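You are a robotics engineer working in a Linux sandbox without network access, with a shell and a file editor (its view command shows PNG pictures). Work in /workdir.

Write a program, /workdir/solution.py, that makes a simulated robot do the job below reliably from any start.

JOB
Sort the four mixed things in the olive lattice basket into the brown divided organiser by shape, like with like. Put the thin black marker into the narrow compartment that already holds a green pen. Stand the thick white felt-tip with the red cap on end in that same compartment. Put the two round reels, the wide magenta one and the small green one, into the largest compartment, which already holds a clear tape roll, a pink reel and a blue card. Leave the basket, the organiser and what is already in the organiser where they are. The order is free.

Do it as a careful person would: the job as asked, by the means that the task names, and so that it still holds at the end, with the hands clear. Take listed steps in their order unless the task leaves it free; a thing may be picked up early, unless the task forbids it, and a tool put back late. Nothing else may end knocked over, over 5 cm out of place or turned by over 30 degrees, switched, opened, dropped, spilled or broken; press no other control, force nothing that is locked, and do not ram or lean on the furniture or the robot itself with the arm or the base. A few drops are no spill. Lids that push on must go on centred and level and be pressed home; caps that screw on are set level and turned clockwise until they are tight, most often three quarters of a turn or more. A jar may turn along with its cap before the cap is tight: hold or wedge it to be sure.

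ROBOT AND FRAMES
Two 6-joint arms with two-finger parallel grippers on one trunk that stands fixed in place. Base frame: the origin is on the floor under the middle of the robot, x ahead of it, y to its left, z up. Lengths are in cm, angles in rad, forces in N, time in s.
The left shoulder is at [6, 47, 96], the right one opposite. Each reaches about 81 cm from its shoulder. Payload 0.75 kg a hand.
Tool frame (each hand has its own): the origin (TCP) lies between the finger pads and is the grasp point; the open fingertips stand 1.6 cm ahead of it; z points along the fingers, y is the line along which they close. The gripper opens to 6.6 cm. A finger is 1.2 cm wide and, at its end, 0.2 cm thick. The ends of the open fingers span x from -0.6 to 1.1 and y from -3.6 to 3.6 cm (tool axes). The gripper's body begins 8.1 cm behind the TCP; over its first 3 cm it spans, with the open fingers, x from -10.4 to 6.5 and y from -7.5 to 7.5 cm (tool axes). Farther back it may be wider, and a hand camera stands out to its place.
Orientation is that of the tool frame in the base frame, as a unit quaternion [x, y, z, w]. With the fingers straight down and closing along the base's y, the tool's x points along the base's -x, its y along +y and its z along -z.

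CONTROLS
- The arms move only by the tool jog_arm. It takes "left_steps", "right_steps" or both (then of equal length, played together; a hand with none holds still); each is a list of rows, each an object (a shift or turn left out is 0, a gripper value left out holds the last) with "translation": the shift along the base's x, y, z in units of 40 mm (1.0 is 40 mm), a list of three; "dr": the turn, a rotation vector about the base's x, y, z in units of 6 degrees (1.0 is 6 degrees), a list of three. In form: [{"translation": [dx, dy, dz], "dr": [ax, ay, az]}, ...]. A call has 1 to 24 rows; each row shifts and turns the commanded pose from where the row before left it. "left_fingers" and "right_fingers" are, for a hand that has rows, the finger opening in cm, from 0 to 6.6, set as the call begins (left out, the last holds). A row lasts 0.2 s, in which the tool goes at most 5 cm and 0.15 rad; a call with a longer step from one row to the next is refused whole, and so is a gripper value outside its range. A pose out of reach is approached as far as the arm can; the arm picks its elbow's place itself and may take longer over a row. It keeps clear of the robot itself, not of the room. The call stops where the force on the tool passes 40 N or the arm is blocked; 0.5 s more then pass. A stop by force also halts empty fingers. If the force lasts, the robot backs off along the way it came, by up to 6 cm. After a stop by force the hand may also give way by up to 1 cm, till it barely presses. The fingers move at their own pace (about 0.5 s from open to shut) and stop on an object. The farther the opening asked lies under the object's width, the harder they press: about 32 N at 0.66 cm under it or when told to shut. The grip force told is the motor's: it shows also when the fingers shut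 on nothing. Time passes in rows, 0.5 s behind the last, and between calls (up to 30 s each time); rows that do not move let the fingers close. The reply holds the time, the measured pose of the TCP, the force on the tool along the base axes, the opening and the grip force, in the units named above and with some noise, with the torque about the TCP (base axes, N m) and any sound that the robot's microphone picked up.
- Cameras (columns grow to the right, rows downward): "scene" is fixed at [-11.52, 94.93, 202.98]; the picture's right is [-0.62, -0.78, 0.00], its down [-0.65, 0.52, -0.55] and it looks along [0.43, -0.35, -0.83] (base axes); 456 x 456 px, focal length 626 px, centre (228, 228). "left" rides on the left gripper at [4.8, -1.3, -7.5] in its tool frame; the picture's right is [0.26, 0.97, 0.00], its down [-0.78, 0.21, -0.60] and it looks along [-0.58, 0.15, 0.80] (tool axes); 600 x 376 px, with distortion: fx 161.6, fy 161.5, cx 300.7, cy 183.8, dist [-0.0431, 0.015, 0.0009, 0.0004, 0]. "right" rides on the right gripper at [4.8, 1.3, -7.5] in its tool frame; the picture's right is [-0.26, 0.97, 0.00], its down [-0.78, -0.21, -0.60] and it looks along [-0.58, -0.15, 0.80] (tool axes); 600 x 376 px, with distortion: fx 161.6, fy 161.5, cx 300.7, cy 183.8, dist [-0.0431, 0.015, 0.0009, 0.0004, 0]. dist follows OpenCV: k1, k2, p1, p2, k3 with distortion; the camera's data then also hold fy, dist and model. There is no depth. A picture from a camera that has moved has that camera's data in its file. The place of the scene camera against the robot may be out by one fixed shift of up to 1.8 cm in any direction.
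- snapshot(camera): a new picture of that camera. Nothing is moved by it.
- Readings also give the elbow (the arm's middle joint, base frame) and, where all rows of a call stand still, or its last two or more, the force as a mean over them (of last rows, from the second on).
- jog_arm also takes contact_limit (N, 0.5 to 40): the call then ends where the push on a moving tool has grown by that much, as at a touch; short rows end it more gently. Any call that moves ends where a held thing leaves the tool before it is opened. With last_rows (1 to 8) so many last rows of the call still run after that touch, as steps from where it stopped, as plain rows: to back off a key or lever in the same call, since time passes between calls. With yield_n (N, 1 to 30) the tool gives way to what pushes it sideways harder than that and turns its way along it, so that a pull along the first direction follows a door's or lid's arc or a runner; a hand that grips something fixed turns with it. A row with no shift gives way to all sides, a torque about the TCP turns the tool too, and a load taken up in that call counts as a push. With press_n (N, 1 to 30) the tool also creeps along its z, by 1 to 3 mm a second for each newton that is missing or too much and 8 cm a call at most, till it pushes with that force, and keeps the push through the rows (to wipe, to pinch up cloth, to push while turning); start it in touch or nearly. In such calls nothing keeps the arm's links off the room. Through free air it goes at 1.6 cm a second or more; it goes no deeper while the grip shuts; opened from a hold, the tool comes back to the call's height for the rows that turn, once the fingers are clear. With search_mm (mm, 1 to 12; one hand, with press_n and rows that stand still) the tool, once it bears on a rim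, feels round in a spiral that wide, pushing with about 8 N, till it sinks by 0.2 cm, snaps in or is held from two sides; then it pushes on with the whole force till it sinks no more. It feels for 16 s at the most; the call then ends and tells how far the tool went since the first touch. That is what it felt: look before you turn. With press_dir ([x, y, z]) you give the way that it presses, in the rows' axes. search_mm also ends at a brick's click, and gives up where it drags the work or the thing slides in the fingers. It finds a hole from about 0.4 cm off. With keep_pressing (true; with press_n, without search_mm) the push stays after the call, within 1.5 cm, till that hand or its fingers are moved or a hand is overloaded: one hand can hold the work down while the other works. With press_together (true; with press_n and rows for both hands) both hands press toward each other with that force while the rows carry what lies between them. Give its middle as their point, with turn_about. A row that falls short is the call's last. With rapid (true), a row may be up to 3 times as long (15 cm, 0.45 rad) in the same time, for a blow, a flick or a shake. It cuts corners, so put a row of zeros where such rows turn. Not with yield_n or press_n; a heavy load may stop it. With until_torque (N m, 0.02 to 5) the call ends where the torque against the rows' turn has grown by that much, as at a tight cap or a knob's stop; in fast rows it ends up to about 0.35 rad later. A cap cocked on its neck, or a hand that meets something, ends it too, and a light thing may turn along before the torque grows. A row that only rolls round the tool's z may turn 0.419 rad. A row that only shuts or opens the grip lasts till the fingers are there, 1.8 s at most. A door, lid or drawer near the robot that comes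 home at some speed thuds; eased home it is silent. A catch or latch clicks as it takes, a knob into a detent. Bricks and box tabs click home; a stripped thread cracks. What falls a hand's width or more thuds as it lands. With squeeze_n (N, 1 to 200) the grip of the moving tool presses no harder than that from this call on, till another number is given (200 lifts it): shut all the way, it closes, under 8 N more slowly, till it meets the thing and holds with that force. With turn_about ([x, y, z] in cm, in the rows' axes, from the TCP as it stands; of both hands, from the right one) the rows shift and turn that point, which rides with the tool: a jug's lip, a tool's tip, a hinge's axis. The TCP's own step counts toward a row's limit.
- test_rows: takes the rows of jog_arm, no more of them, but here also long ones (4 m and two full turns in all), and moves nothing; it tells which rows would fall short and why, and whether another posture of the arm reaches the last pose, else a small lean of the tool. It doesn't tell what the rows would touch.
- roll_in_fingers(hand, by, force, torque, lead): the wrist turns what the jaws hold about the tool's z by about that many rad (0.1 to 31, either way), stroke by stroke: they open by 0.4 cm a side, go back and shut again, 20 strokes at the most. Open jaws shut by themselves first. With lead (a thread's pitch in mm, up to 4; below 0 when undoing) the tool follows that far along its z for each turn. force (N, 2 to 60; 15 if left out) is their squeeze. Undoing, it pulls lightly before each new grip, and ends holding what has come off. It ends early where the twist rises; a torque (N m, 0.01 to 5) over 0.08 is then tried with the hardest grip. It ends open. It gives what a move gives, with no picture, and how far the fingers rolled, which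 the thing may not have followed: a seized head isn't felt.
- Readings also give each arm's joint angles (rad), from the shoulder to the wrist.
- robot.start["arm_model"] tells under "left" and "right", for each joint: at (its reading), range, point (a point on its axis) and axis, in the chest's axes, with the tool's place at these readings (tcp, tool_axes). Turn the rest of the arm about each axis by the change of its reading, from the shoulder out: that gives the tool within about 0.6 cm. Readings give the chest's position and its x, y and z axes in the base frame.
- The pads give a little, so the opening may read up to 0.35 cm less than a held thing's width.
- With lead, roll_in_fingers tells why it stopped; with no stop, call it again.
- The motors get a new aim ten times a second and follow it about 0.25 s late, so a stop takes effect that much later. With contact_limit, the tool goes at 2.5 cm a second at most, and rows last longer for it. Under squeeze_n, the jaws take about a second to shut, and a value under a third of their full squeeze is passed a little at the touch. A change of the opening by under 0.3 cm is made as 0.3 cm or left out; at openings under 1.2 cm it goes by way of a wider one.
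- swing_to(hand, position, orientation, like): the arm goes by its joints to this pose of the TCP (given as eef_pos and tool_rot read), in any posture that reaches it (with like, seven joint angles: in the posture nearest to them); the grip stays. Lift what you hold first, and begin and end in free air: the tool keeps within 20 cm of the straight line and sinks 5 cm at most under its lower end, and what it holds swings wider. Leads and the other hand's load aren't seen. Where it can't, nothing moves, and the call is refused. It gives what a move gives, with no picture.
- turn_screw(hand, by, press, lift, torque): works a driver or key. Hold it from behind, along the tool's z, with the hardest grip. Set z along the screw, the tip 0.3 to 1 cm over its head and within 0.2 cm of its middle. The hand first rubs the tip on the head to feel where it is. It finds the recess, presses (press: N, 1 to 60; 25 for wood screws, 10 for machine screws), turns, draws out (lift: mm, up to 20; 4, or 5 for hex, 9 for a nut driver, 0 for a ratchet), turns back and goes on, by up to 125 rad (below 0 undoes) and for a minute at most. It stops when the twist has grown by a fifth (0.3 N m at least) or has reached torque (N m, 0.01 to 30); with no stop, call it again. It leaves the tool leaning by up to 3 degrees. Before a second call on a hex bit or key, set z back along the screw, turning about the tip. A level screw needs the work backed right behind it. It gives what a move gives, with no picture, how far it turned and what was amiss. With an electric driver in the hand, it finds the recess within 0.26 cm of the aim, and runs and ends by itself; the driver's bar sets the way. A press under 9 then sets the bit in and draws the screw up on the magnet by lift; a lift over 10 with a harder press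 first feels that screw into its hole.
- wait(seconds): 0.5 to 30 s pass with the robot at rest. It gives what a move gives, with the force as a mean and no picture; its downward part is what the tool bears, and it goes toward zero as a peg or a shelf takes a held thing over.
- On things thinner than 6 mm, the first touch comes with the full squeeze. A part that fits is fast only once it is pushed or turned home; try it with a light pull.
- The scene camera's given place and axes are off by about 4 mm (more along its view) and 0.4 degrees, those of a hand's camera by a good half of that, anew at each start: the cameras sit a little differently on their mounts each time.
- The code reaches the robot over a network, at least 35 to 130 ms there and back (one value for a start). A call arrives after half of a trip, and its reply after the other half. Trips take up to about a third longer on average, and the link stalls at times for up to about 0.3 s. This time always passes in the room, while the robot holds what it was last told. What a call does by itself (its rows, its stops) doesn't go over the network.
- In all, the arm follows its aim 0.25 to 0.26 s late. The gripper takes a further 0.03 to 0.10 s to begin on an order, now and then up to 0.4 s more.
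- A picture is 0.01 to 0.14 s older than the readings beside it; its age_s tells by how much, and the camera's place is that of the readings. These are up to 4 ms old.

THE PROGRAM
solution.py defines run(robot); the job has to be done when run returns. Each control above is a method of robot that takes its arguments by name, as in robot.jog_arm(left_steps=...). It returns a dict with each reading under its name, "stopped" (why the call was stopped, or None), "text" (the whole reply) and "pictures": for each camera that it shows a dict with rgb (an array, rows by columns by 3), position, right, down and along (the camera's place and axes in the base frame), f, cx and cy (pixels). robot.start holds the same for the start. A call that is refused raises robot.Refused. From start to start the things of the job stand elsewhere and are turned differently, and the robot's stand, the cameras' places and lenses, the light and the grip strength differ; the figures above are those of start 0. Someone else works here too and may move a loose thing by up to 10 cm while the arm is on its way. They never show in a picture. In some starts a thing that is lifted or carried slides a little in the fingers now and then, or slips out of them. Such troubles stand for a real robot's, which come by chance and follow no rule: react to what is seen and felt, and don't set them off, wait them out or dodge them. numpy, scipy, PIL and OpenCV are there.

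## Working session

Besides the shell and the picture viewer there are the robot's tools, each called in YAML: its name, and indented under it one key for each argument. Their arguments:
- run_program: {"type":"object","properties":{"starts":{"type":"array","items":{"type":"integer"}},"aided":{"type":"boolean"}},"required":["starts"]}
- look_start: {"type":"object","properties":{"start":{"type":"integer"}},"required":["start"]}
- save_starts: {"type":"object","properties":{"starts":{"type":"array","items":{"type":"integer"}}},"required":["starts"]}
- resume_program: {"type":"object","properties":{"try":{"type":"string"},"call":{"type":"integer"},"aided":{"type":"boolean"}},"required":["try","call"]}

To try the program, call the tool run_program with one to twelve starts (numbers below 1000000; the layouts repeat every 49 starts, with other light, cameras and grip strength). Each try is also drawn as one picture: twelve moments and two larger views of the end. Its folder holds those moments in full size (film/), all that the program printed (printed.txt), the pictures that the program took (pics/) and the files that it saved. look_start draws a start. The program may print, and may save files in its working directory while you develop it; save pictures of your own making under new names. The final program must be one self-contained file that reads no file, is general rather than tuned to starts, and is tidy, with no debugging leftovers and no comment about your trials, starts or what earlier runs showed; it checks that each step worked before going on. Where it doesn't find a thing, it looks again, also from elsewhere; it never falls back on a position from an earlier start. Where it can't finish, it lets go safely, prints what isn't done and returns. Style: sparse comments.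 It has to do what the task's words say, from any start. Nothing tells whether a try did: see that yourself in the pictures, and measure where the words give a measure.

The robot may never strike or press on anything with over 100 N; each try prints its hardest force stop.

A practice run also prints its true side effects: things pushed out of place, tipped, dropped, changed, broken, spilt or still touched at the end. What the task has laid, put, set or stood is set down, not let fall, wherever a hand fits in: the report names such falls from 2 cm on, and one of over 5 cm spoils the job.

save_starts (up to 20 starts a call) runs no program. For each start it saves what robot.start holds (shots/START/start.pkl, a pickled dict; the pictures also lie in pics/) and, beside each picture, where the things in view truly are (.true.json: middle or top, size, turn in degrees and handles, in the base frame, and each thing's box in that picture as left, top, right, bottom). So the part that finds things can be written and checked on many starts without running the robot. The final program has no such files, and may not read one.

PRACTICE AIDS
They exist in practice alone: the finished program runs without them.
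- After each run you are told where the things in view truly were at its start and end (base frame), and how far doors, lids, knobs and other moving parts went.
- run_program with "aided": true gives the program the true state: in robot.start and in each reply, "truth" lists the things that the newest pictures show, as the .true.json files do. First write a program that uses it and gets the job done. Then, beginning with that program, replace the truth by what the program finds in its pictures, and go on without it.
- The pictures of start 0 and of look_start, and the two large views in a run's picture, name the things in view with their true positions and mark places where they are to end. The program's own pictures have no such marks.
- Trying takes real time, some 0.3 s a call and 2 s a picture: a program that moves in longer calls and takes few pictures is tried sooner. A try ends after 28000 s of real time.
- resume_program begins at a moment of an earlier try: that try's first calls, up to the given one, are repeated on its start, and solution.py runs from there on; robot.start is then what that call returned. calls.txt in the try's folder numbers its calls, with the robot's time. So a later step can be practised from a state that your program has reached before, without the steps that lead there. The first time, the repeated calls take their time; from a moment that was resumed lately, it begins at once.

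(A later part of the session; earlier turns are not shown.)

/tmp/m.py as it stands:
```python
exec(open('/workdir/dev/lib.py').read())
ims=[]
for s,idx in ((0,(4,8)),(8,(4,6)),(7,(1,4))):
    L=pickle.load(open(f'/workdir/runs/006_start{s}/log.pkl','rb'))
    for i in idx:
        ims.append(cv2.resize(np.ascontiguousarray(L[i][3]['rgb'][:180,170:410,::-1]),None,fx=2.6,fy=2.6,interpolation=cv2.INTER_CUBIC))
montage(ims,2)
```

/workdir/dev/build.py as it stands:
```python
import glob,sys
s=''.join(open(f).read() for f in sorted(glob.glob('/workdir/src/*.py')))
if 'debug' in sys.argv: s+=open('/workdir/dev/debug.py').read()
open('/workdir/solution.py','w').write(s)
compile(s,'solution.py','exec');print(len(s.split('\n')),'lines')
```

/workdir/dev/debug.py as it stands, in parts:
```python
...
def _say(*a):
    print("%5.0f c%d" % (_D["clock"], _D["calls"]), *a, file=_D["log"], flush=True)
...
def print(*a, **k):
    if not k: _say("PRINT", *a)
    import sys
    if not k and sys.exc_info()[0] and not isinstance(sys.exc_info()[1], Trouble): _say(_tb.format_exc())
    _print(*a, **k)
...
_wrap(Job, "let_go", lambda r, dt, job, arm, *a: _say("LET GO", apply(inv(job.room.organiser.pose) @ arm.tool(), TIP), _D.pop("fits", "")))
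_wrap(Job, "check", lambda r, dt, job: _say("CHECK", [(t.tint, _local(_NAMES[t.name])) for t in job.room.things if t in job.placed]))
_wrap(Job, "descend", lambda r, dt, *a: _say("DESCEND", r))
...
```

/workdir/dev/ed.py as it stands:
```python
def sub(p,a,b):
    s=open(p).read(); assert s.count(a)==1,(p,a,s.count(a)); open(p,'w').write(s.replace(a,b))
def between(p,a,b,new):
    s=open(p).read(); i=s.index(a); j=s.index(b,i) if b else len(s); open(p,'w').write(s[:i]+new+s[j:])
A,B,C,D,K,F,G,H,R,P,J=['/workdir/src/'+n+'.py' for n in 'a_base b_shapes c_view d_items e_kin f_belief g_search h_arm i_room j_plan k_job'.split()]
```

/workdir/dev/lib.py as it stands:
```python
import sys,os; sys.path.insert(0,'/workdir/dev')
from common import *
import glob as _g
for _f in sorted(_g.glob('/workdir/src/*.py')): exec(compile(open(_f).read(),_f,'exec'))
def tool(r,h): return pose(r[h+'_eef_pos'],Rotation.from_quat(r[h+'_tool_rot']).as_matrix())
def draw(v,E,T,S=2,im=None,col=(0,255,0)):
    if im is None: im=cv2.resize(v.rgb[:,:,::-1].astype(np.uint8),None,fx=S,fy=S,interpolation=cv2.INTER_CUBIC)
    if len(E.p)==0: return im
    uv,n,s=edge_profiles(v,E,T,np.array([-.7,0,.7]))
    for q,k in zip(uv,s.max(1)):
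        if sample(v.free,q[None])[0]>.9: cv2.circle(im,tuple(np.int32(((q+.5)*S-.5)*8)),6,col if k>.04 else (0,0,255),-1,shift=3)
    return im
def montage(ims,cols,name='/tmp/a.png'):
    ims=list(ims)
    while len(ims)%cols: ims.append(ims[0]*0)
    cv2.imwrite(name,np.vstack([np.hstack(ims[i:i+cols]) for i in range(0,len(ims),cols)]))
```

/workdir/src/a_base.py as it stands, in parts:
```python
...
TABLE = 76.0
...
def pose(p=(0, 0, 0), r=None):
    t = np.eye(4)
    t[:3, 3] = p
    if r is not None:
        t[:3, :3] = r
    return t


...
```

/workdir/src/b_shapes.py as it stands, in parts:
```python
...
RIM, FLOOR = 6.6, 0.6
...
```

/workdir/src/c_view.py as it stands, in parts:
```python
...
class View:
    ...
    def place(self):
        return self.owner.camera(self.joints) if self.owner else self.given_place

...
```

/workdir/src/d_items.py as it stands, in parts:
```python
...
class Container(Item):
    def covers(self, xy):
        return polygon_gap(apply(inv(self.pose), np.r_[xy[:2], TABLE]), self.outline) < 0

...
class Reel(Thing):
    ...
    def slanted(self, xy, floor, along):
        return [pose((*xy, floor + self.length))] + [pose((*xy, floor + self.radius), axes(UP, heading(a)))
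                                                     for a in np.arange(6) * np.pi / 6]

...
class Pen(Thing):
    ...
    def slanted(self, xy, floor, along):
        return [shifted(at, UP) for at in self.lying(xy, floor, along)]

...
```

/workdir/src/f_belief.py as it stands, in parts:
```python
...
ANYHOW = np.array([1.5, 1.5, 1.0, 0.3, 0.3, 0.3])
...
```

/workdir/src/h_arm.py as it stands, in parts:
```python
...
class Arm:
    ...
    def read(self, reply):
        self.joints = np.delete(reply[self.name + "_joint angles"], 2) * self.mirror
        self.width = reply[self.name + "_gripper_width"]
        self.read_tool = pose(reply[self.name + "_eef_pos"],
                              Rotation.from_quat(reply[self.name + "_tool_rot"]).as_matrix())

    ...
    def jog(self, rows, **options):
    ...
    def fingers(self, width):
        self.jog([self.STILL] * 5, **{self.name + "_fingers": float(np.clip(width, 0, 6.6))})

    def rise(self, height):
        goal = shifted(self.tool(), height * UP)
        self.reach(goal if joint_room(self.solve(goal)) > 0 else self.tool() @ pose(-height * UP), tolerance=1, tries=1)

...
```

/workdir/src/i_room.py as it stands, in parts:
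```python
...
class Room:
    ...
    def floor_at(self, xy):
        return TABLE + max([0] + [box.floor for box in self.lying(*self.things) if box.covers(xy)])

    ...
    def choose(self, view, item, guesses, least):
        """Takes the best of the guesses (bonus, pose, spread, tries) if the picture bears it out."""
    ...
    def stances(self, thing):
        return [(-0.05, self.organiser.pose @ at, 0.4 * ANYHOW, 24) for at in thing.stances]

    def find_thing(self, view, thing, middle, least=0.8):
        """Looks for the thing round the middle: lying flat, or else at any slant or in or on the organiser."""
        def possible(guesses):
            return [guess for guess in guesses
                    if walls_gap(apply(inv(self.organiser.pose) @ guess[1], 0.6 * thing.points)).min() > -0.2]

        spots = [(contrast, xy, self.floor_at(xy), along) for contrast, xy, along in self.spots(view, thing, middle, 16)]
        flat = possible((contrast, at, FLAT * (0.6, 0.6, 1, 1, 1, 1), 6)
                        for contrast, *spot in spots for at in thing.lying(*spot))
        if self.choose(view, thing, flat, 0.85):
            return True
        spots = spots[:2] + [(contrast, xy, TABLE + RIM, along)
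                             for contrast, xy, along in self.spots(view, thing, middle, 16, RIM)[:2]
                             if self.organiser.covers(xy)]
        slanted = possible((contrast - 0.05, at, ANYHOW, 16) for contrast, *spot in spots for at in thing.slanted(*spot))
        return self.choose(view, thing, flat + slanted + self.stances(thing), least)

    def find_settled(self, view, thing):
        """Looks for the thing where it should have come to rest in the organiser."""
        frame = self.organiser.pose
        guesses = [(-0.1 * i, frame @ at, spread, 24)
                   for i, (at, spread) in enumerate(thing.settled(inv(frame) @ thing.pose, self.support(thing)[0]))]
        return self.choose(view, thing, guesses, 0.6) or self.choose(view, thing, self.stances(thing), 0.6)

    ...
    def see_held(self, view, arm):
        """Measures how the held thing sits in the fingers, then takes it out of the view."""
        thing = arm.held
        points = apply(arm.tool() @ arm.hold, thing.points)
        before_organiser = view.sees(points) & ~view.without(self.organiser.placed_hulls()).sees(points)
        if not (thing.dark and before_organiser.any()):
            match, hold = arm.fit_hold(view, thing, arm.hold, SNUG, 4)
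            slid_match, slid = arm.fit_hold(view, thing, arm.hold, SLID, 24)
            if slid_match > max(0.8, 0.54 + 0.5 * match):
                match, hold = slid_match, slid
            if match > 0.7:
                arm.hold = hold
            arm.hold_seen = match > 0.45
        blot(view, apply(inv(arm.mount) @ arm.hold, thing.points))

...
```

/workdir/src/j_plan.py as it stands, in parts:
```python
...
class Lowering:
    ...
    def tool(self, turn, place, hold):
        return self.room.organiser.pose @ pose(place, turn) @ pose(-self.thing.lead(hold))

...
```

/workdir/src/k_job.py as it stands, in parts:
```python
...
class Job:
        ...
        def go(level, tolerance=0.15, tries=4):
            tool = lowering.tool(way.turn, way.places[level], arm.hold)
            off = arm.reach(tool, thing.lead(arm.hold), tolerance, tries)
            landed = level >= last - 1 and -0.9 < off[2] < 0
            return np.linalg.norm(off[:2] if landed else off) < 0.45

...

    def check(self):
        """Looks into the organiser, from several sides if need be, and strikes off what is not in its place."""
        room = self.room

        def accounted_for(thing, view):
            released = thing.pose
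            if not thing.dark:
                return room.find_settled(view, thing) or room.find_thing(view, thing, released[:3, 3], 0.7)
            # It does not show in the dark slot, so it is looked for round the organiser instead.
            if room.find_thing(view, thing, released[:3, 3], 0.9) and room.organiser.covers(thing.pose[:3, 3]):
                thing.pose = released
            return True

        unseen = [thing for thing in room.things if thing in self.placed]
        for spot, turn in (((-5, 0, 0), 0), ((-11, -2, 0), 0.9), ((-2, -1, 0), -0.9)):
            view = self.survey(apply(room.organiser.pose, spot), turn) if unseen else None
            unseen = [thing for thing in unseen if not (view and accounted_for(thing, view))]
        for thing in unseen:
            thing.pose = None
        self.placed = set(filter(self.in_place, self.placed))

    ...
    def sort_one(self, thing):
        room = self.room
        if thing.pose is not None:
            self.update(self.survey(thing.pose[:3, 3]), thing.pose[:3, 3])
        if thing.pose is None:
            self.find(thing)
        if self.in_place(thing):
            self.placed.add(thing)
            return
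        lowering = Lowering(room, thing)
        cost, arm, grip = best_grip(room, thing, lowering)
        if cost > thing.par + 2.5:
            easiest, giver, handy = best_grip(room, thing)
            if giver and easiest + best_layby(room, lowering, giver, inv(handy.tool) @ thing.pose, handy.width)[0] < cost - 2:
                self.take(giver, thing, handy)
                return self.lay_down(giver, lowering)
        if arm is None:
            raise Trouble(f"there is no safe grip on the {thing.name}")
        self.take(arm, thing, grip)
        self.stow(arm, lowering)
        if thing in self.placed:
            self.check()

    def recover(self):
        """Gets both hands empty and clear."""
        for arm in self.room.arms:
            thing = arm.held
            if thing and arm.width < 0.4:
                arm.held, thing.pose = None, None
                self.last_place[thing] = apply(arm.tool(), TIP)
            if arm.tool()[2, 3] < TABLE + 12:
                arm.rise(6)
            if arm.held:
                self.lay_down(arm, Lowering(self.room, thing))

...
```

```bash
cd /workdir && sed -n 18,25p runs/018_start11/calls.txt | cut -c1-300; ls runs/018_start11 | grep -v '^v' ; grep -h -i "force" runs/018_start11/*.txt | grep -v "^ *[0-9]" | head; grep -n "DESCEND False" runs/018_start6/debug.txt; grep -n "CHECK" runs/018_start13/debug.txt | cut -c1-200
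```

```text
18 51.0 s jog_arm
19 52.1 s jog_arm
20 53.0 s jog_arm
21 55.6 s jog_arm
22 56.4 s swing_to
23 59.6 s jog_arm
24 61.6 s jog_arm
25 61.7 s snapshot
calls.txt
debug.txt
film
film.png
forces.txt
pics
printed.txt
solution.py
state_c100.pkl
state_c103.pkl
state_c119.pkl
state_c133.pkl
state_c141.pkl
state_c144.pkl
state_c162.pkl
state_c194.pkl
state_c197.pkl
state_c200.pkl
state_c21.pkl
state_c217.pkl
state_c251.pkl
state_c254.pkl
state_c38.pkl
state_c6.pkl
state_c86.pkl
Note: the arm was stopped (stopped in row 1 (right hand): the force on the tool passed its limit at 40 N (the readings are from after the stop); the commanded pose is now the measured one).
213:  295 c169 DESCEND False
88:  121 c72 CHECK [('magenta', (array([-1.21, -0.47,  0.8 ]), 'yaw', -151.0, 'tilt', 0))]
180:  220 c132 CHECK [('green', (array([-1.07, -0.48,  2.6 ]), 'yaw', 53.0, 'tilt', 0))]
245:  292 c178 CHECK [('green', (array([-1.07, -0.48,  2.6 ]), 'yaw', 53.0, 'tilt', 0)), ('red', (array([-11.09,  -3.2 ,   6.7 ]), 'yaw', -102.0, 'tilt', 85))]
312:  375 c235 CHECK [('green', (array([-1.07, -0.48,  2.6 ]), 'yaw', 53.0, 'tilt', 0)), ('red', (array([-11.09,  -3.2 ,   6.7 ]), 'yaw', -102.0, 'tilt', 84)), ('black', (array([-10.97,  -0.59,   3.8 
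```

```bash
cd /workdir && sed -n '84,90p;170,182p;305,340p' runs/018_start13/debug.txt | cut -c1-250; echo; sed -n 190,232p runs/018_start6/debug.txt | cut -c1-250
```

```text
  121 c71    fingers 6.60 -> 6.56
  121 c72 VIEW 14 right [ 40.3  -75.48  95.52]
  121 c72    track organiser True [0.94] [ 43.77 -79.    76.  ]  off [ 1.34 -0.54  0.19 -1.28 -0.37 -2.45] 0.2s
  121 c72    find_settled magenta reel True [0.91, 0.91] [ 42.59 -78.59  77.4 ] err [ 0.69  0.61 -0.  ] tilt 0.2/0 off [ 1.35 -0.55  0.2  -1.28 -0.37 -2.45] 0.3s
  121 c72 CHECK [('magenta', (array([-1.21, -0.47,  0.8 ]), 'yaw', -151.0, 'tilt', 0))]
  121 c72 STATE sort_one
  126 c73 TRAVEL right [ 58.17 -44.25  95.  ] z [ 0.2   0.01 -0.98] q [0.03 0.48 1.29 0.02 1.2  0.04] left [ 0.02 -0.06  0.35]
  215 c129    reach z 88.1 left [ 0.02  0.09 -0.19] rot 0.2 n 1 lag [-1 42  9 -1 -1  2] F 9 q3 1.65
  215 c129 DESCEND True
  215 c129 STATE check
  218 c130 TRAVEL right [ 40.2  -75.58  95.  ] z [ 0. -0. -1.] q [-0.72  0.34  1.48  0.03  1.32  0.04] left [-0.06 -0.03  0.02]
  220 c131    fingers 6.60 -> 6.60
  220 c132 VIEW 26 right [ 40.33 -75.51  95.02]
  220 c132    track organiser True [0.95] [ 43.81 -79.03  76.  ]  off [ 1.47 -0.43 -0.04 -1.37 -0.24 -2.76] 0.2s
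  220 c132    find_settled magenta reel False [0.53, 0.51] [ 42.61 -78.63  77.4 ] err [ 0.71  0.57 -0.  ] tilt 0.2/0 off [ 1.47 -0.43 -0.04 -1.37 -0.24 -2.76] 0.3s
  220 c132    find_thing magenta reel True ['c0.35/0.20', 0.52, 'c0.36', 0.52, 0.58, 0.65, 0.65, 0.58] [ 39.43 -75.25  84.9 ] err [-2.47  3.95  7.5 ] tilt 86.2/0 off [ 1.46 -0.4  -0.08 -1.37 -0.23 -2.74] 1.9s
  220 c132    find_settled green reel True [0.98, 1.0] [ 43.   -79.34  77.6 ] err [ 1.   -0.04 -1.6 ] tilt 0.2/0 off [ 1.51 -0.49  0.06 -1.36 -0.24 -2.7 ] 0.3s
  220 c132 CHECK [('green', (array([-1.07, -0.48,  2.6 ]), 'yaw', 53.0, 'tilt', 0))]
  220 c132 STATE sort_one
  227 c133 TRAVEL right [ 61.25 -49.9   95.  ] z [ 0.2  -0.01 -0.98] q [-0.08  0.6   1.09  0.02  1.27  0.04] left [-0.14  0.13  0.39]
  373 c233 TRAVEL right [ 40.19 -75.6   95.  ] z [ 0. -0. -1.] q [-0.72  0.34  1.49  0.02  1.33  0.06] left [ 0.14 -0.07  0.2 ]
  375 c234    fingers 6.60 -> 6.60
  375 c235 VIEW 45 right [ 40.09 -75.42  94.8 ]
  375 c235    track organiser True [0.96] [ 43.87 -79.03  75.98]  off [ 1.46 -0.6   0.35 -1.59 -0.68 -3.44] 0.2s
  375 c235    find_settled green reel True [1.0, 0.99] [ 43.07 -79.35  77.58] err [ 1.07 -0.05 -1.62] tilt 0.2/0 off [ 1.46 -0.6   0.36 -1.6  -0.68 -3.44] 0.3s
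  375 c235    find_settled white felt-tip True [0.86] [ 33.62 -73.96  82.96] err [ 0.72  0.34 -0.34] tilt 77.4/84 off [ 1.47 -0.6   0.34 -1.61 -0.66 -3.43] 0.2s
  375 c235    find_thing black marker False ['c', 'c0.36/0.28/0.27/0.24'] [ 35.82 -71.45  80.95] err [1.02 1.05 0.55] tilt 79.1/71 off [ 1.47 -0.6   0.34 -1.61 -0.66 -3.43] 0.1s
  375 c235 CHECK [('green', (array([-1.07, -0.48,  2.6 ]), 'yaw', 53.0, 'tilt', 0)), ('red', (array([-11.09,  -3.2 ,   6.7 ]), 'yaw', -102.0, 'tilt', 84)), ('black', (array([-10.97,  -0.59,   3.8 ]), 'yaw', -100.0, 'tilt', 71))]
  375 c235 STATE sort_one
  377 c236 TRAVEL right [ 39.42 -75.24  95.  ] z [ 0. -0. -1.] q [-0.72  0.32  1.51  0.02  1.33  0.07] left [-0.05 -0.02 -0.09]
  377 c237 VIEW 46 right [ 39.49 -75.15  95.11]
  377 c237    track organiser True [0.95] [ 43.86 -79.02  75.98]  off [ 1.47 -0.59  0.35 -1.54 -0.74 -3.46] 0.2s
  377 c237    track magenta reel False [0.69, 0.72] [ 39.42 -75.24  84.88] err [-2.48  3.96  7.48] tilt 86.1/0 off [ 1.47 -0.59  0.35 -1.54 -0.74 -3.46] 0.2s
  377 c237    find_thing magenta reel False ['c0.33/0.16', 0.56, 'c0.35', 0.56, 0.62, 0.5, 0.71, 0.61] None  off [ 1.47 -0.59  0.35 -1.54 -0.74 -3.46] 1.9s
  381 c238 TRAVEL right [ 39.39 -75.24  95.  ] z [ 0. -0. -1.] q [-0.73  0.32  1.52  0.02  1.32  0.07] left [0.02 0.08 0.03]
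  381 c239 VIEW 47 right [ 39.37 -75.24  94.98]
  381 c239    track organiser True [0.95] [ 43.86 -79.03  75.98]  off [ 1.48 -0.59  0.34 -1.46 -0.75 -3.47] 0.2s
  381 c239    find_thing magenta reel False ['c0.33', 0.53, 'c0.35', 0.53, 0.63, 0.74, 0.75, 0.43] None  off [ 1.48 -0.59  0.34 -1.46 -0.75 -3.47] 1.9s
  388 c240 TRAVEL right [ 59.72 -48.55  95.  ] z [ 0.2  -0.01 -0.98] q [-0.05  0.54  1.2   0.03  1.23  0.06] left [ 0.01 -0.12  0.56]
  388 c241 VIEW 48 right [ 59.67 -48.41  94.4 ]
  388 c241    track basket True [0.89, 0.97] [ 63.74 -48.7   76.03]  off [ 1.62 -0.63  0.42 -0.81 -0.11 -3.1 ] 0.2s
  388 c241    find_thing magenta reel False ['c', 'c'] None  off [ 1.62 -0.63  0.42 -0.81 -0.11 -3.1 ] 0.0s
  393 c242 TRAVEL right [ 43.86 -79.02  95.  ] z [ 0. -0. -1.] q [-0.73  0.51  1.21  0.01  1.42  0.05] left [ 0.31  0.18 -0.24]
  393 c243 VIEW 49 right [ 43.55 -79.14  95.24]
  393 c243    track organiser True [0.95] [ 43.88 -78.96  75.98]  off [ 1.64 -0.67  0.43 -1.55 -0.59 -3.2 ] 0.2s
  393 c243    find_thing magenta reel True ['c0.29/0.22', 0.78, 'c0.40', 0.78, 0.8, 0.48, 0.54, 0.62] [ 42.62 -78.47  78.02] err [0.72 0.73 0.62] tilt 48.5/0 off [ 1.64 -0.68  0.43 -1.55 -0.59 -3.2 ] 1.9s
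  393 c243    track magenta reel True [0.86, 0.86] [ 42.64 -78.5   77.82] err [0.74 0.7  0.42] tilt 45.6/0 off [ 1.65 -0.68  0.43 -1.55 -0.59 -3.2 ] 0.2s
  402 c245 END

  256 c146    reach z 79.7 left [ 0.01 -0.13  0.04] rot 0.5 n 1 lag [  1  12 -11 -12  12  12] F 6 q3 1.11
  260 c149    reach z 78.3 left [-0.09  0.06  0.01] rot 0.5 n 3 lag [  5  14 -10  -8   7   6] F 10 q3 1.11
  261 c150    fingers 0.00 -> 1.55
  264 c151    reach z 85.3 left [0.27 0.1  0.89] rot 0.6 n 1 lag [ 3 48  9 -5 -1  0] F 9 q3 1.10
  264 c152    MOVED olive lattice basket [ 0.7 -0.7  0. ]
  264 c152 VIEW 29 right [ 63.96 -58.23  84.39]
  264 c152    held True 0.44 ['0.59/0.15', '0.61/0.20'] was [-0.54  0.    1.55] [ 0.87  0.   -0.5 ] now [-0.54  0.    1.55] [ 0.87  0.   -0.5 ] w 1.55 err [0.13 0.85 0.11] tilt 0.3/10
  264 c152 TAKEN white felt-tip
  264 c152 STATE stow
  264 c152 PLAN cost 4.4 tilt 51 z [ 0.31 -0.72 -0.63] [[-10.0, 0.5, 9.9], [-10.0, 0.5, 7.7], [-10.0, 0.6, 5.9], [-10.8, -1.8, 0.9]]
  279 c155 TRAVEL right [ 35.56 -86.23  93.91] z [ 0.77  0.06 -0.63] q [-1.24  0.38  1.71  1.    1.06  1.45] left [ 0.11 -0.11 -0.22]
  279 c156 VIEW 30 right [ 35.5  -86.28  94.13]
  279 c156    held True 0.80 ['0.80/0.16', '0.81/0.17'] was [-0.54  0.    1.55] [ 0.87  0.   -0.5 ] now [-0.68 -0.05  1.55] [ 0.86  0.01 -0.5 ] w 1.55 err [0.66 0.51 0.03] tilt 79.5/82
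  279 c156    track organiser True [0.98] [ 38.87 -76.17  75.99]  off [ 0.52 -0.41  0.45  1.36 -0.32 -4.09] 0.2s
  282 c158    reach z 94.0 left [ 0.05 -0.03  0.02] rot 1.5 n 2 lag [ -1   2   4 -10   5   4] F 7 q3 1.71
  284 c160    reach z 91.8 left [-0.04 -0.1   0.09] rot 0.3 n 2 lag [-1  0  6 -3 -1 -3] F 4 q3 1.71
  284 c161 VIEW 31 right [ 35.77 -86.39  91.69]
  284 c161    held True 0.84 ['0.84/0.02', '0.85/0.04'] was [-0.68 -0.05  1.55] [ 0.86  0.01 -0.5 ] now [-0.7  -0.07  1.55] [ 0.87  0.01 -0.5 ] w 1.55 err [ 0.62  0.42 -0.02] tilt 79.3/82
  284 c161    track organiser True [0.98] [ 38.88 -76.18  75.99]  off [ 0.55 -0.38  0.51  1.3  -0.27 -4.13] 0.2s
  286 c162    reach z 91.8 left [0.09 0.02 0.07] rot 0.6 n 1 lag [ 1  1 22  0 -6 -5] F 11 q3 1.71
  291 c166    reach z 90.9 left [-0.24  0.29 -0.37] rot 1.7 n 4 lag [ 4  3 13 -9 -2  8] F 15 q3 1.72
  292 c167    reach z 91.8 left [ 0.01 -0.02  0.1 ] rot 0.7 n 1 lag [ 4  3 17  0 -9 -3] F 16 q3 1.71
  295 c169    reach z 94.0 left [ 0.01  0.07 -0.03] rot 1.1 n 2 lag [ 0 35  0 -5  3  6] F 17 q3 1.70
  295 c169 DESCEND False
  295 c170 VIEW 32 right [ 35.79 -86.52  94.09]
  295 c170    held True 0.84 ['0.84/0.02', '0.84/0.04'] was [-0.7  -0.07  1.55] [ 0.87  0.01 -0.5 ] now [-0.71 -0.06  1.54] [ 0.87  0.01 -0.49] w 1.55 err [ 0.62  0.55 -0.13] tilt 79.1/82
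  295 c170    track organiser True [0.98] [ 38.87 -76.18  75.99]  off [ 0.56 -0.41  0.5   1.24 -0.34 -4.19] 0.2s
  295 c170 PLAN cost 4.4 tilt 52 z [ 0.31 -0.72 -0.62] [[-10.0, 0.5, 9.9], [-10.0, 0.5, 7.7], [-10.0, 0.6, 5.9], [-10.8, -1.8, 0.9]]
  297 c171 TRAVEL right [ 35.71 -86.32  94.02] z [ 0.78  0.07 -0.63] q [-1.25  0.41  1.7   1.01  1.09  1.44] left [ 0.1  -0.37  0.58]
  297 c172 VIEW 33 right [ 35.69 -86.11  93.43]
  297 c172    held True 0.81 ['0.81/0.02', '0.79/0.06'] was [-0.71 -0.06  1.54] [ 0.87  0.01 -0.49] now [-0.72 -0.06  1.52] [ 0.87  0.   -0.49] w 1.55 err [ 0.61  0.51 -0.18] tilt 78.7/83
  297 c172    track organiser True [0.98] [ 38.87 -76.18  75.99]  off [ 0.57 -0.46  0.49  1.26 -0.33 -4.14] 0.2s
  300 c174    reach z 94.0 left [0.   0.12 0.08] rot 0.3 n 2 lag [ 6  6 -1 -3 -1  0] F 7 q3 1.68
  305 c178    reach z 91.8 left [-0.02  0.03 -0.01] rot 0.2 n 4 lag [ 4  3 11 -5 -7  4] F 9 q3 1.71
  305 c179 VIEW 34 right [ 35.78 -86.51  91.8 ]
  305 c179    held True 0.84 ['0.84/0.01', '0.84/0.01'] was [-0.72 -0.06  1.52] [ 0.87  0.   -0.49] now [-0.73 -0.05  1.53] [ 0.87  0.   -0.49] w 1.55 err [ 0.51  0.48 -0.11] tilt 79.3/83
  305 c179    track organiser True [0.98] [ 38.86 -76.19  75.99]  off [ 0.62 -0.42  0.47  1.28 -0.3  -4.11] 0.2s
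  307 c180    reach z 91.8 left [-0.03 -0.08  0.07] rot 0.4 n 1 lag [  5   4  11   0 -11   0] F 6 q3 1.71
  308 c181    reach z 90.9 left [0.07 0.01 0.05] rot 1.3 n 1 lag [ 2  4  3 -9  0  4] F 7 q3 1.74
  312 c184    reach z 90.0 left [ 0.03 -0.07  0.08] rot 0.4 n 3 lag [ 4  2 18 -2 -6 -2] F 15 q3 1.72
  312 c185 VIEW 35 right [ 35.66 -86.39  89.92]
  312 c185    held True 0.79 ['0.79/0.01', '0.79/0.01'] was [-0.73 -0.05  1.53] [ 0.87  0.   -0.49] now [-0.73 -0.06  1.53] [ 0.87  0.   -0.49] w 1.55 err [ 0.69  0.52 -0.1 ] tilt 79.0/83
  312 c185    track organiser True [0.97] [ 38.86 -76.19  75.99]  off [ 0.63 -0.44  0.47  1.24 -0.35 -4.2 ] 0.2s
```

```bash
cd /workdir && cat dev/m.py && python dev/m.py 018_start13 14 26 && cat dev/z.py
```

```text
import sys,cv2,numpy as np,glob
d=glob.glob('/workdir/runs/%s*'%sys.argv[1])[0]
ims=[cv2.imread('%s/v%03d.jpg'%(d,int(n))) for n in sys.argv[2:]]
ims=[cv2.resize(i,(752,752)) if i.shape[0]==i.shape[1] else i[:,224:976] for i in ims]
for i,n in zip(ims,sys.argv[2:]): cv2.putText(i,n,(5,25),0,.9,(255,255,255),2)
cols=2 if len(ims)<=4 else 3
while len(ims)%cols: ims.append(ims[0]*0)
im=np.vstack([np.hstack(ims[i:i+cols]) for i in range(0,len(ims),cols)])
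if im.shape[1]>1600: im=cv2.resize(im,None,fx=1600/im.shape[1],fy=1600/im.shape[1],interpolation=cv2.INTER_AREA)
cv2.imwrite('/tmp/a.png',im)
import sys,cv2,numpy as np,glob
# z.py RUN:n RUN:n ... zoom on the fingertips
ims=[]
for a in sys.argv[1:]:
    r,n=a.split(':'); im=cv2.imread('%s/v%03d.jpg'%(glob.glob('/workdir/runs/%s'%r)[0],int(n)))
    c=cv2.resize(im[170:470,450:750],(500,500),interpolation=cv2.INTER_CUBIC); c=(255*(c/255.)**.7).astype(np.uint8); cv2.putText(c,a,(5,20),0,.6,(255,255,255),2); ims.append(c)
while len(ims)%3: ims.append(ims[0]*0)
cv2.imwrite('/tmp/a.png',np.vstack([np.hstack(ims[i:i+3]) for i in range(0,len(ims),3)]))
```

View /tmp/a.png

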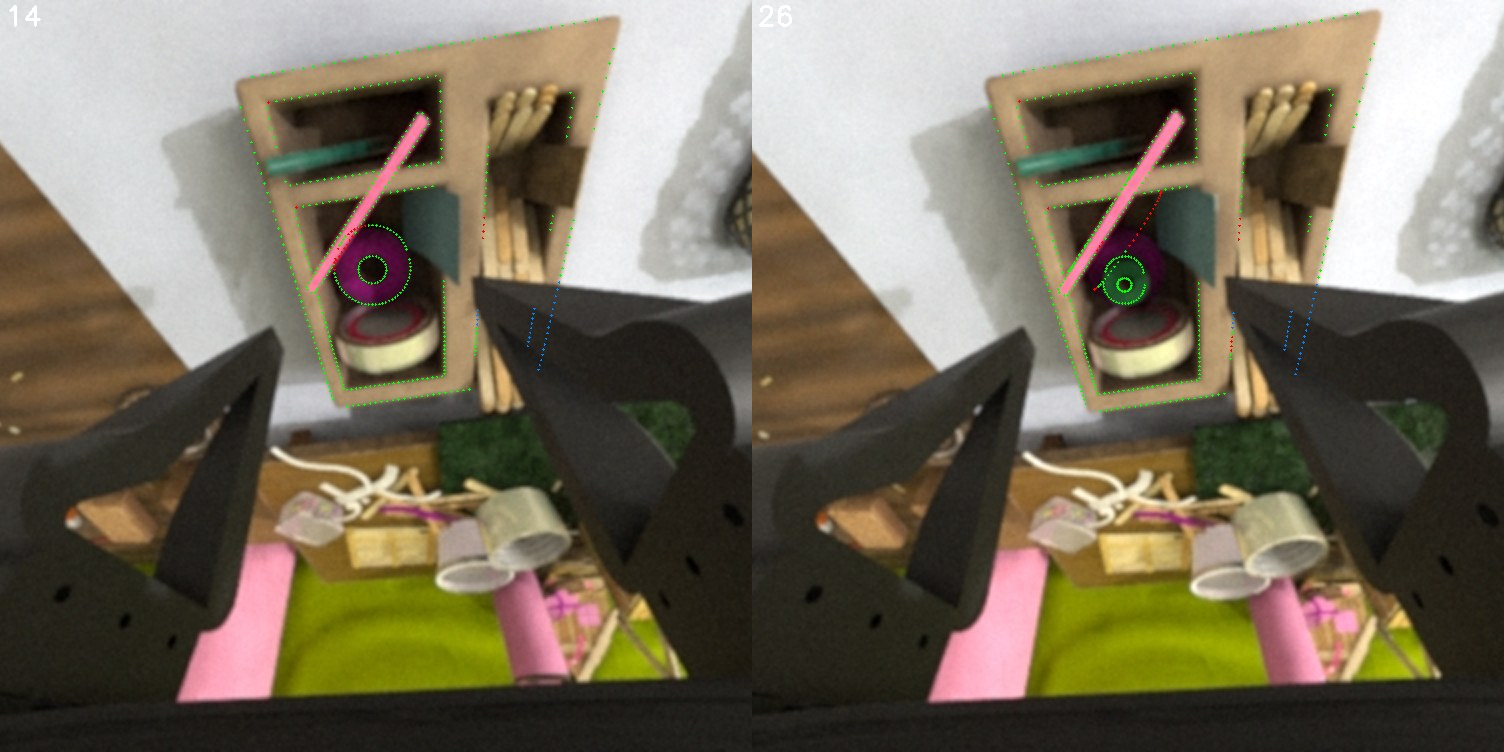

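```bash
cd /workdir && cat > /tmp/e.py <<'EOF'
exec(open('/workdir/dev/ed.py').read())
sub(H,'''        self.jog([self.STILL] * 5, **{self.name + "_fingers": float(np.clip(width, 0, 6.6))})
''','''        """The fingers' own jolt can read as a force and stop the call, so it gets a second go."""
        order = {self.name + "_fingers": float(np.clip(width, 0, 6.6))}
        try:
            self.jog([self.STILL] * 5, **order)
        except Trouble:
            self.jog([self.STILL] * 5, **order)
''')
sub(H,'''        self.width = reply[self.name + "_gripper_width"]
''','''        self.width, self.squeeze = reply[self.name + "_gripper_width"], reply[self.name + "_finger_force"]
''')
sub(J,'''            if arm.tool()[2, 3] < TABLE + 12:
                arm.rise(6)
''','''            if not thing and arm.squeeze > 5:
                arm.fingers(arm.width + 1)
            if arm.tool()[2, 3] < TABLE + 12:
                arm.rise(6)
''')
between(R,'''        spots = spots[:2] + [(contrast, xy, TABLE + RIM, along)''','''    def find_settled''','''        on_rim = [(contrast, xy, TABLE + RIM, along)
                  for contrast, xy, along in self.spots(view, thing, middle, 16, RIM)[:2] if self.organiser.covers(xy)]
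        guesses = flat + slanted(spots[:2]) + self.stances(thing)
        return (self.choose(view, thing, guesses + slanted(on_rim), max(least, 0.85))
                or least < 0.85 and self.choose(view, thing, guesses, least))

''')
sub(R,'''        spots = [(contrast, xy, self.floor_at(xy), along) for''','''        def slanted(spots):
            return possible((contrast - 0.05, at, ANYHOW, 16) for contrast, *spot in spots for at in thing.slanted(*spot))

        spots = [(contrast, xy, self.floor_at(xy), along) for''')
between(J,'''    def check(self):''','''        unseen = [thing for thing in room.things if thing in self.placed]''','''    def check(self, newest):
        """Looks into the organiser, from several sides if need be, and strikes off what is not in its place."""
        room = self.room

        def accounted_for(thing, view):
            released = thing.pose
            if not thing.dark:
                covered = isinstance(thing, Reel) and thing is not newest
                return room.find_settled(view, thing) or room.find_thing(view, thing, released[:3, 3], 0.85) or covered
            # It does not show in the dark slot, so it is looked for round the organiser instead.
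            if room.find_thing(view, thing, released[:3, 3], 0.9) and room.organiser.covers(thing.pose[:3, 3]):
                thing.pose = released
            return True

''')
sub(J,'''            self.check()''','''            self.check(thing)''')
sub('/workdir/dev/debug.py','''lambda r, dt, job: _say("CHECK"''','''lambda r, dt, job, *a: _say("CHECK"''')
EOF
python /tmp/e.py && python dev/build.py debug
grep -h "held True" runs/01[4-8]_*/debug.txt | python -c "
import sys,re
for l in sys.stdin:
    m=re.search(r\"\['([\d.]+)/([\d.]+)', '([\d.]+)/([\d.]+)'\]\",l)
    if m and float(m[3])>float(m[1])+0.04: print(m[0], l[l.index(' w '):].strip())
" | head -60
```

```text
1998 lines
['0.71/0.02', '0.98/0.34'] w 1.86 err [ 0.62  0.36 -0.23] tilt 7.5/0
['0.59/0.09', '1.00/0.67'] w 0.84 err [0.76 0.99 0.17] tilt 81.1/80
['0.51/0.14', '0.58/0.30'] w 1.57 err [ 0.65  0.14 -0.06] tilt 0.0/4
['0.48/0.03', '0.77/0.45'] w 1.54 err [0.42 0.25 0.28] tilt 80.0/99
['0.61/0.07', '0.81/0.46'] w 1.54 err [0.46 0.1  0.09] tilt 79.9/100
['0.76/0.22', '0.83/0.45'] w 1.54 err [0.36 0.22 0.07] tilt 77.9/100
['0.71/0.02', '0.81/0.37'] w 1.54 err [0.43 0.24 0.03] tilt 77.7/100
['0.74/0.03', '0.88/0.33'] w 1.87 err [-0.3  -0.31  0.05] tilt 0.9/1
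['0.65/0.09', '0.88/0.48'] w 1.87 err [-0.59 -0.25 -0.31] tilt 5.7/0
['0.75/0.10', '1.00/0.30'] w 1.86 err [-0.03  0.14 -0.22] tilt 9.5/1
['0.72/0.05', '0.81/0.39'] w 1.56 err [-0.08  0.73 -0.03] tilt 79.6/83
['0.70/0.03', '0.78/0.36'] w 1.56 err [-0.15  0.48 -0.15] tilt 79.3/84
['0.72/0.09', '0.93/0.24'] w 0.96 err [-0.24  0.23 -0.13] tilt 3.5/1
['0.71/0.03', '0.81/0.18'] w 1.87 err [-0.35 -0.2  -0.09] tilt 0.2/0
['0.61/0.05', '0.90/0.33'] w 1.87 err [-0.23 -0.11 -0.04] tilt 4.2/1
['0.86/0.03', '0.94/0.24'] w 1.87 err [-0.21 -0.1  -0.1 ] tilt 26.2/24
['0.64/0.04', '0.71/0.37'] w 1.87 err [-0.13 -0.09 -0.08] tilt 25.9/23
['0.86/0.12', '0.95/0.14'] w 0.97 err [-0.13  0.49 -0.01] tilt 1.4/2
['0.91/0.05', '1.00/0.27'] w 0.97 err [ 0.21  0.44 -0.31] tilt 3.3/2
['0.70/0.06', '0.77/0.23'] w 2.02 err [0.01 0.2  0.08] tilt 1.2/1
['0.42/0.05', '0.86/0.41'] w 1.98 err [0.38 0.3  0.02] tilt 0.9/0
['0.93/0.03', '1.00/0.17'] w 3.10 err [-0.    0.14 -0.09] tilt 0.6/0
['0.93/0.10', '0.99/0.25'] w 1.87 err [ 0.41  1.06 -0.11] tilt 0.8/1
['0.22/0.01', '0.91/0.82'] w 1.87 err [ 0.3   0.85 -0.09] tilt 4.0/1
['0.58/0.08', '0.65/0.24'] w 1.55 err [-0.19  0.42 -0.02] tilt 1.0/8
['0.60/0.03', '0.66/0.43'] w 1.55 err [0.25 0.41 0.05] tilt 79.0/83
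['0.64/0.04', '0.73/0.27'] w 1.55 err [ 0.18  0.39 -0.06] tilt 79.5/84
['0.61/0.04', '0.70/0.51'] w 1.55 err [ 0.1   0.44 -0.05] tilt 79.2/84
['0.85/0.13', '0.98/0.23'] w 0.94 err [ 0.3   0.83 -0.04] tilt 5.2/2
['0.58/0.08', '0.93/0.38'] w 1.86 err [-0.49  1.3  -0.06] tilt 12.1/180
['0.86/0.06', '0.97/0.17'] w 1.86 err [-0.3   0.47 -0.1 ] tilt 15.1/169
['0.93/0.03', '1.00/0.18'] w 1.86 err [-0.2   0.17 -0.08] tilt 14.5/169
['0.92/0.02', '1.00/0.19'] w 1.86 err [-0.2   0.4  -0.03] tilt 10.0/169
['0.84/0.10', '0.96/0.47'] w 0.99 err [-0.36  1.11 -0.25] tilt 5.3/2
['0.80/0.09', '0.98/0.30'] w 1.84 err [ 0.43  0.02 -0.23] tilt 2.1/2
['0.60/0.06', '0.96/0.23'] w 1.86 err [ 0.06 -0.26 -0.09] tilt 5.1/0
['0.92/0.04', '0.97/0.13'] w 1.86 err [-0.52 -0.18  0.05] tilt 16.1/11
['0.65/0.04', '0.88/0.21'] w 0.97 err [-0.18 -0.3  -0.16] tilt 1.9/1
['0.73/0.09', '0.98/0.42'] w 1.86 err [-0.19 -0.81 -0.34] tilt 7.9/1
['0.84/0.18', '0.92/0.26'] w 1.88 err [ 0.22 -0.01  0.02] tilt 1.0/0
['0.77/0.14', '0.86/0.27'] w 1.56 err [-0.08 -0.12  0.21] tilt 79.9/83
['0.78/0.04', '0.83/0.14'] w 1.56 err [ 0.19 -0.09  0.23] tilt 80.8/84
['0.58/0.04', '0.94/0.30'] w 2.00 err [ 0.34  0.76 -0.18] tilt 5.0/1
```

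```bash
cd /workdir && python - <<'EOF'
exec(open('/workdir/dev/ed.py').read())
sub(R,'0.54 + 0.5 * match','0.52 + 0.5 * match')
EOF
python dev/build.py debug
```

```text
1998 lines
```

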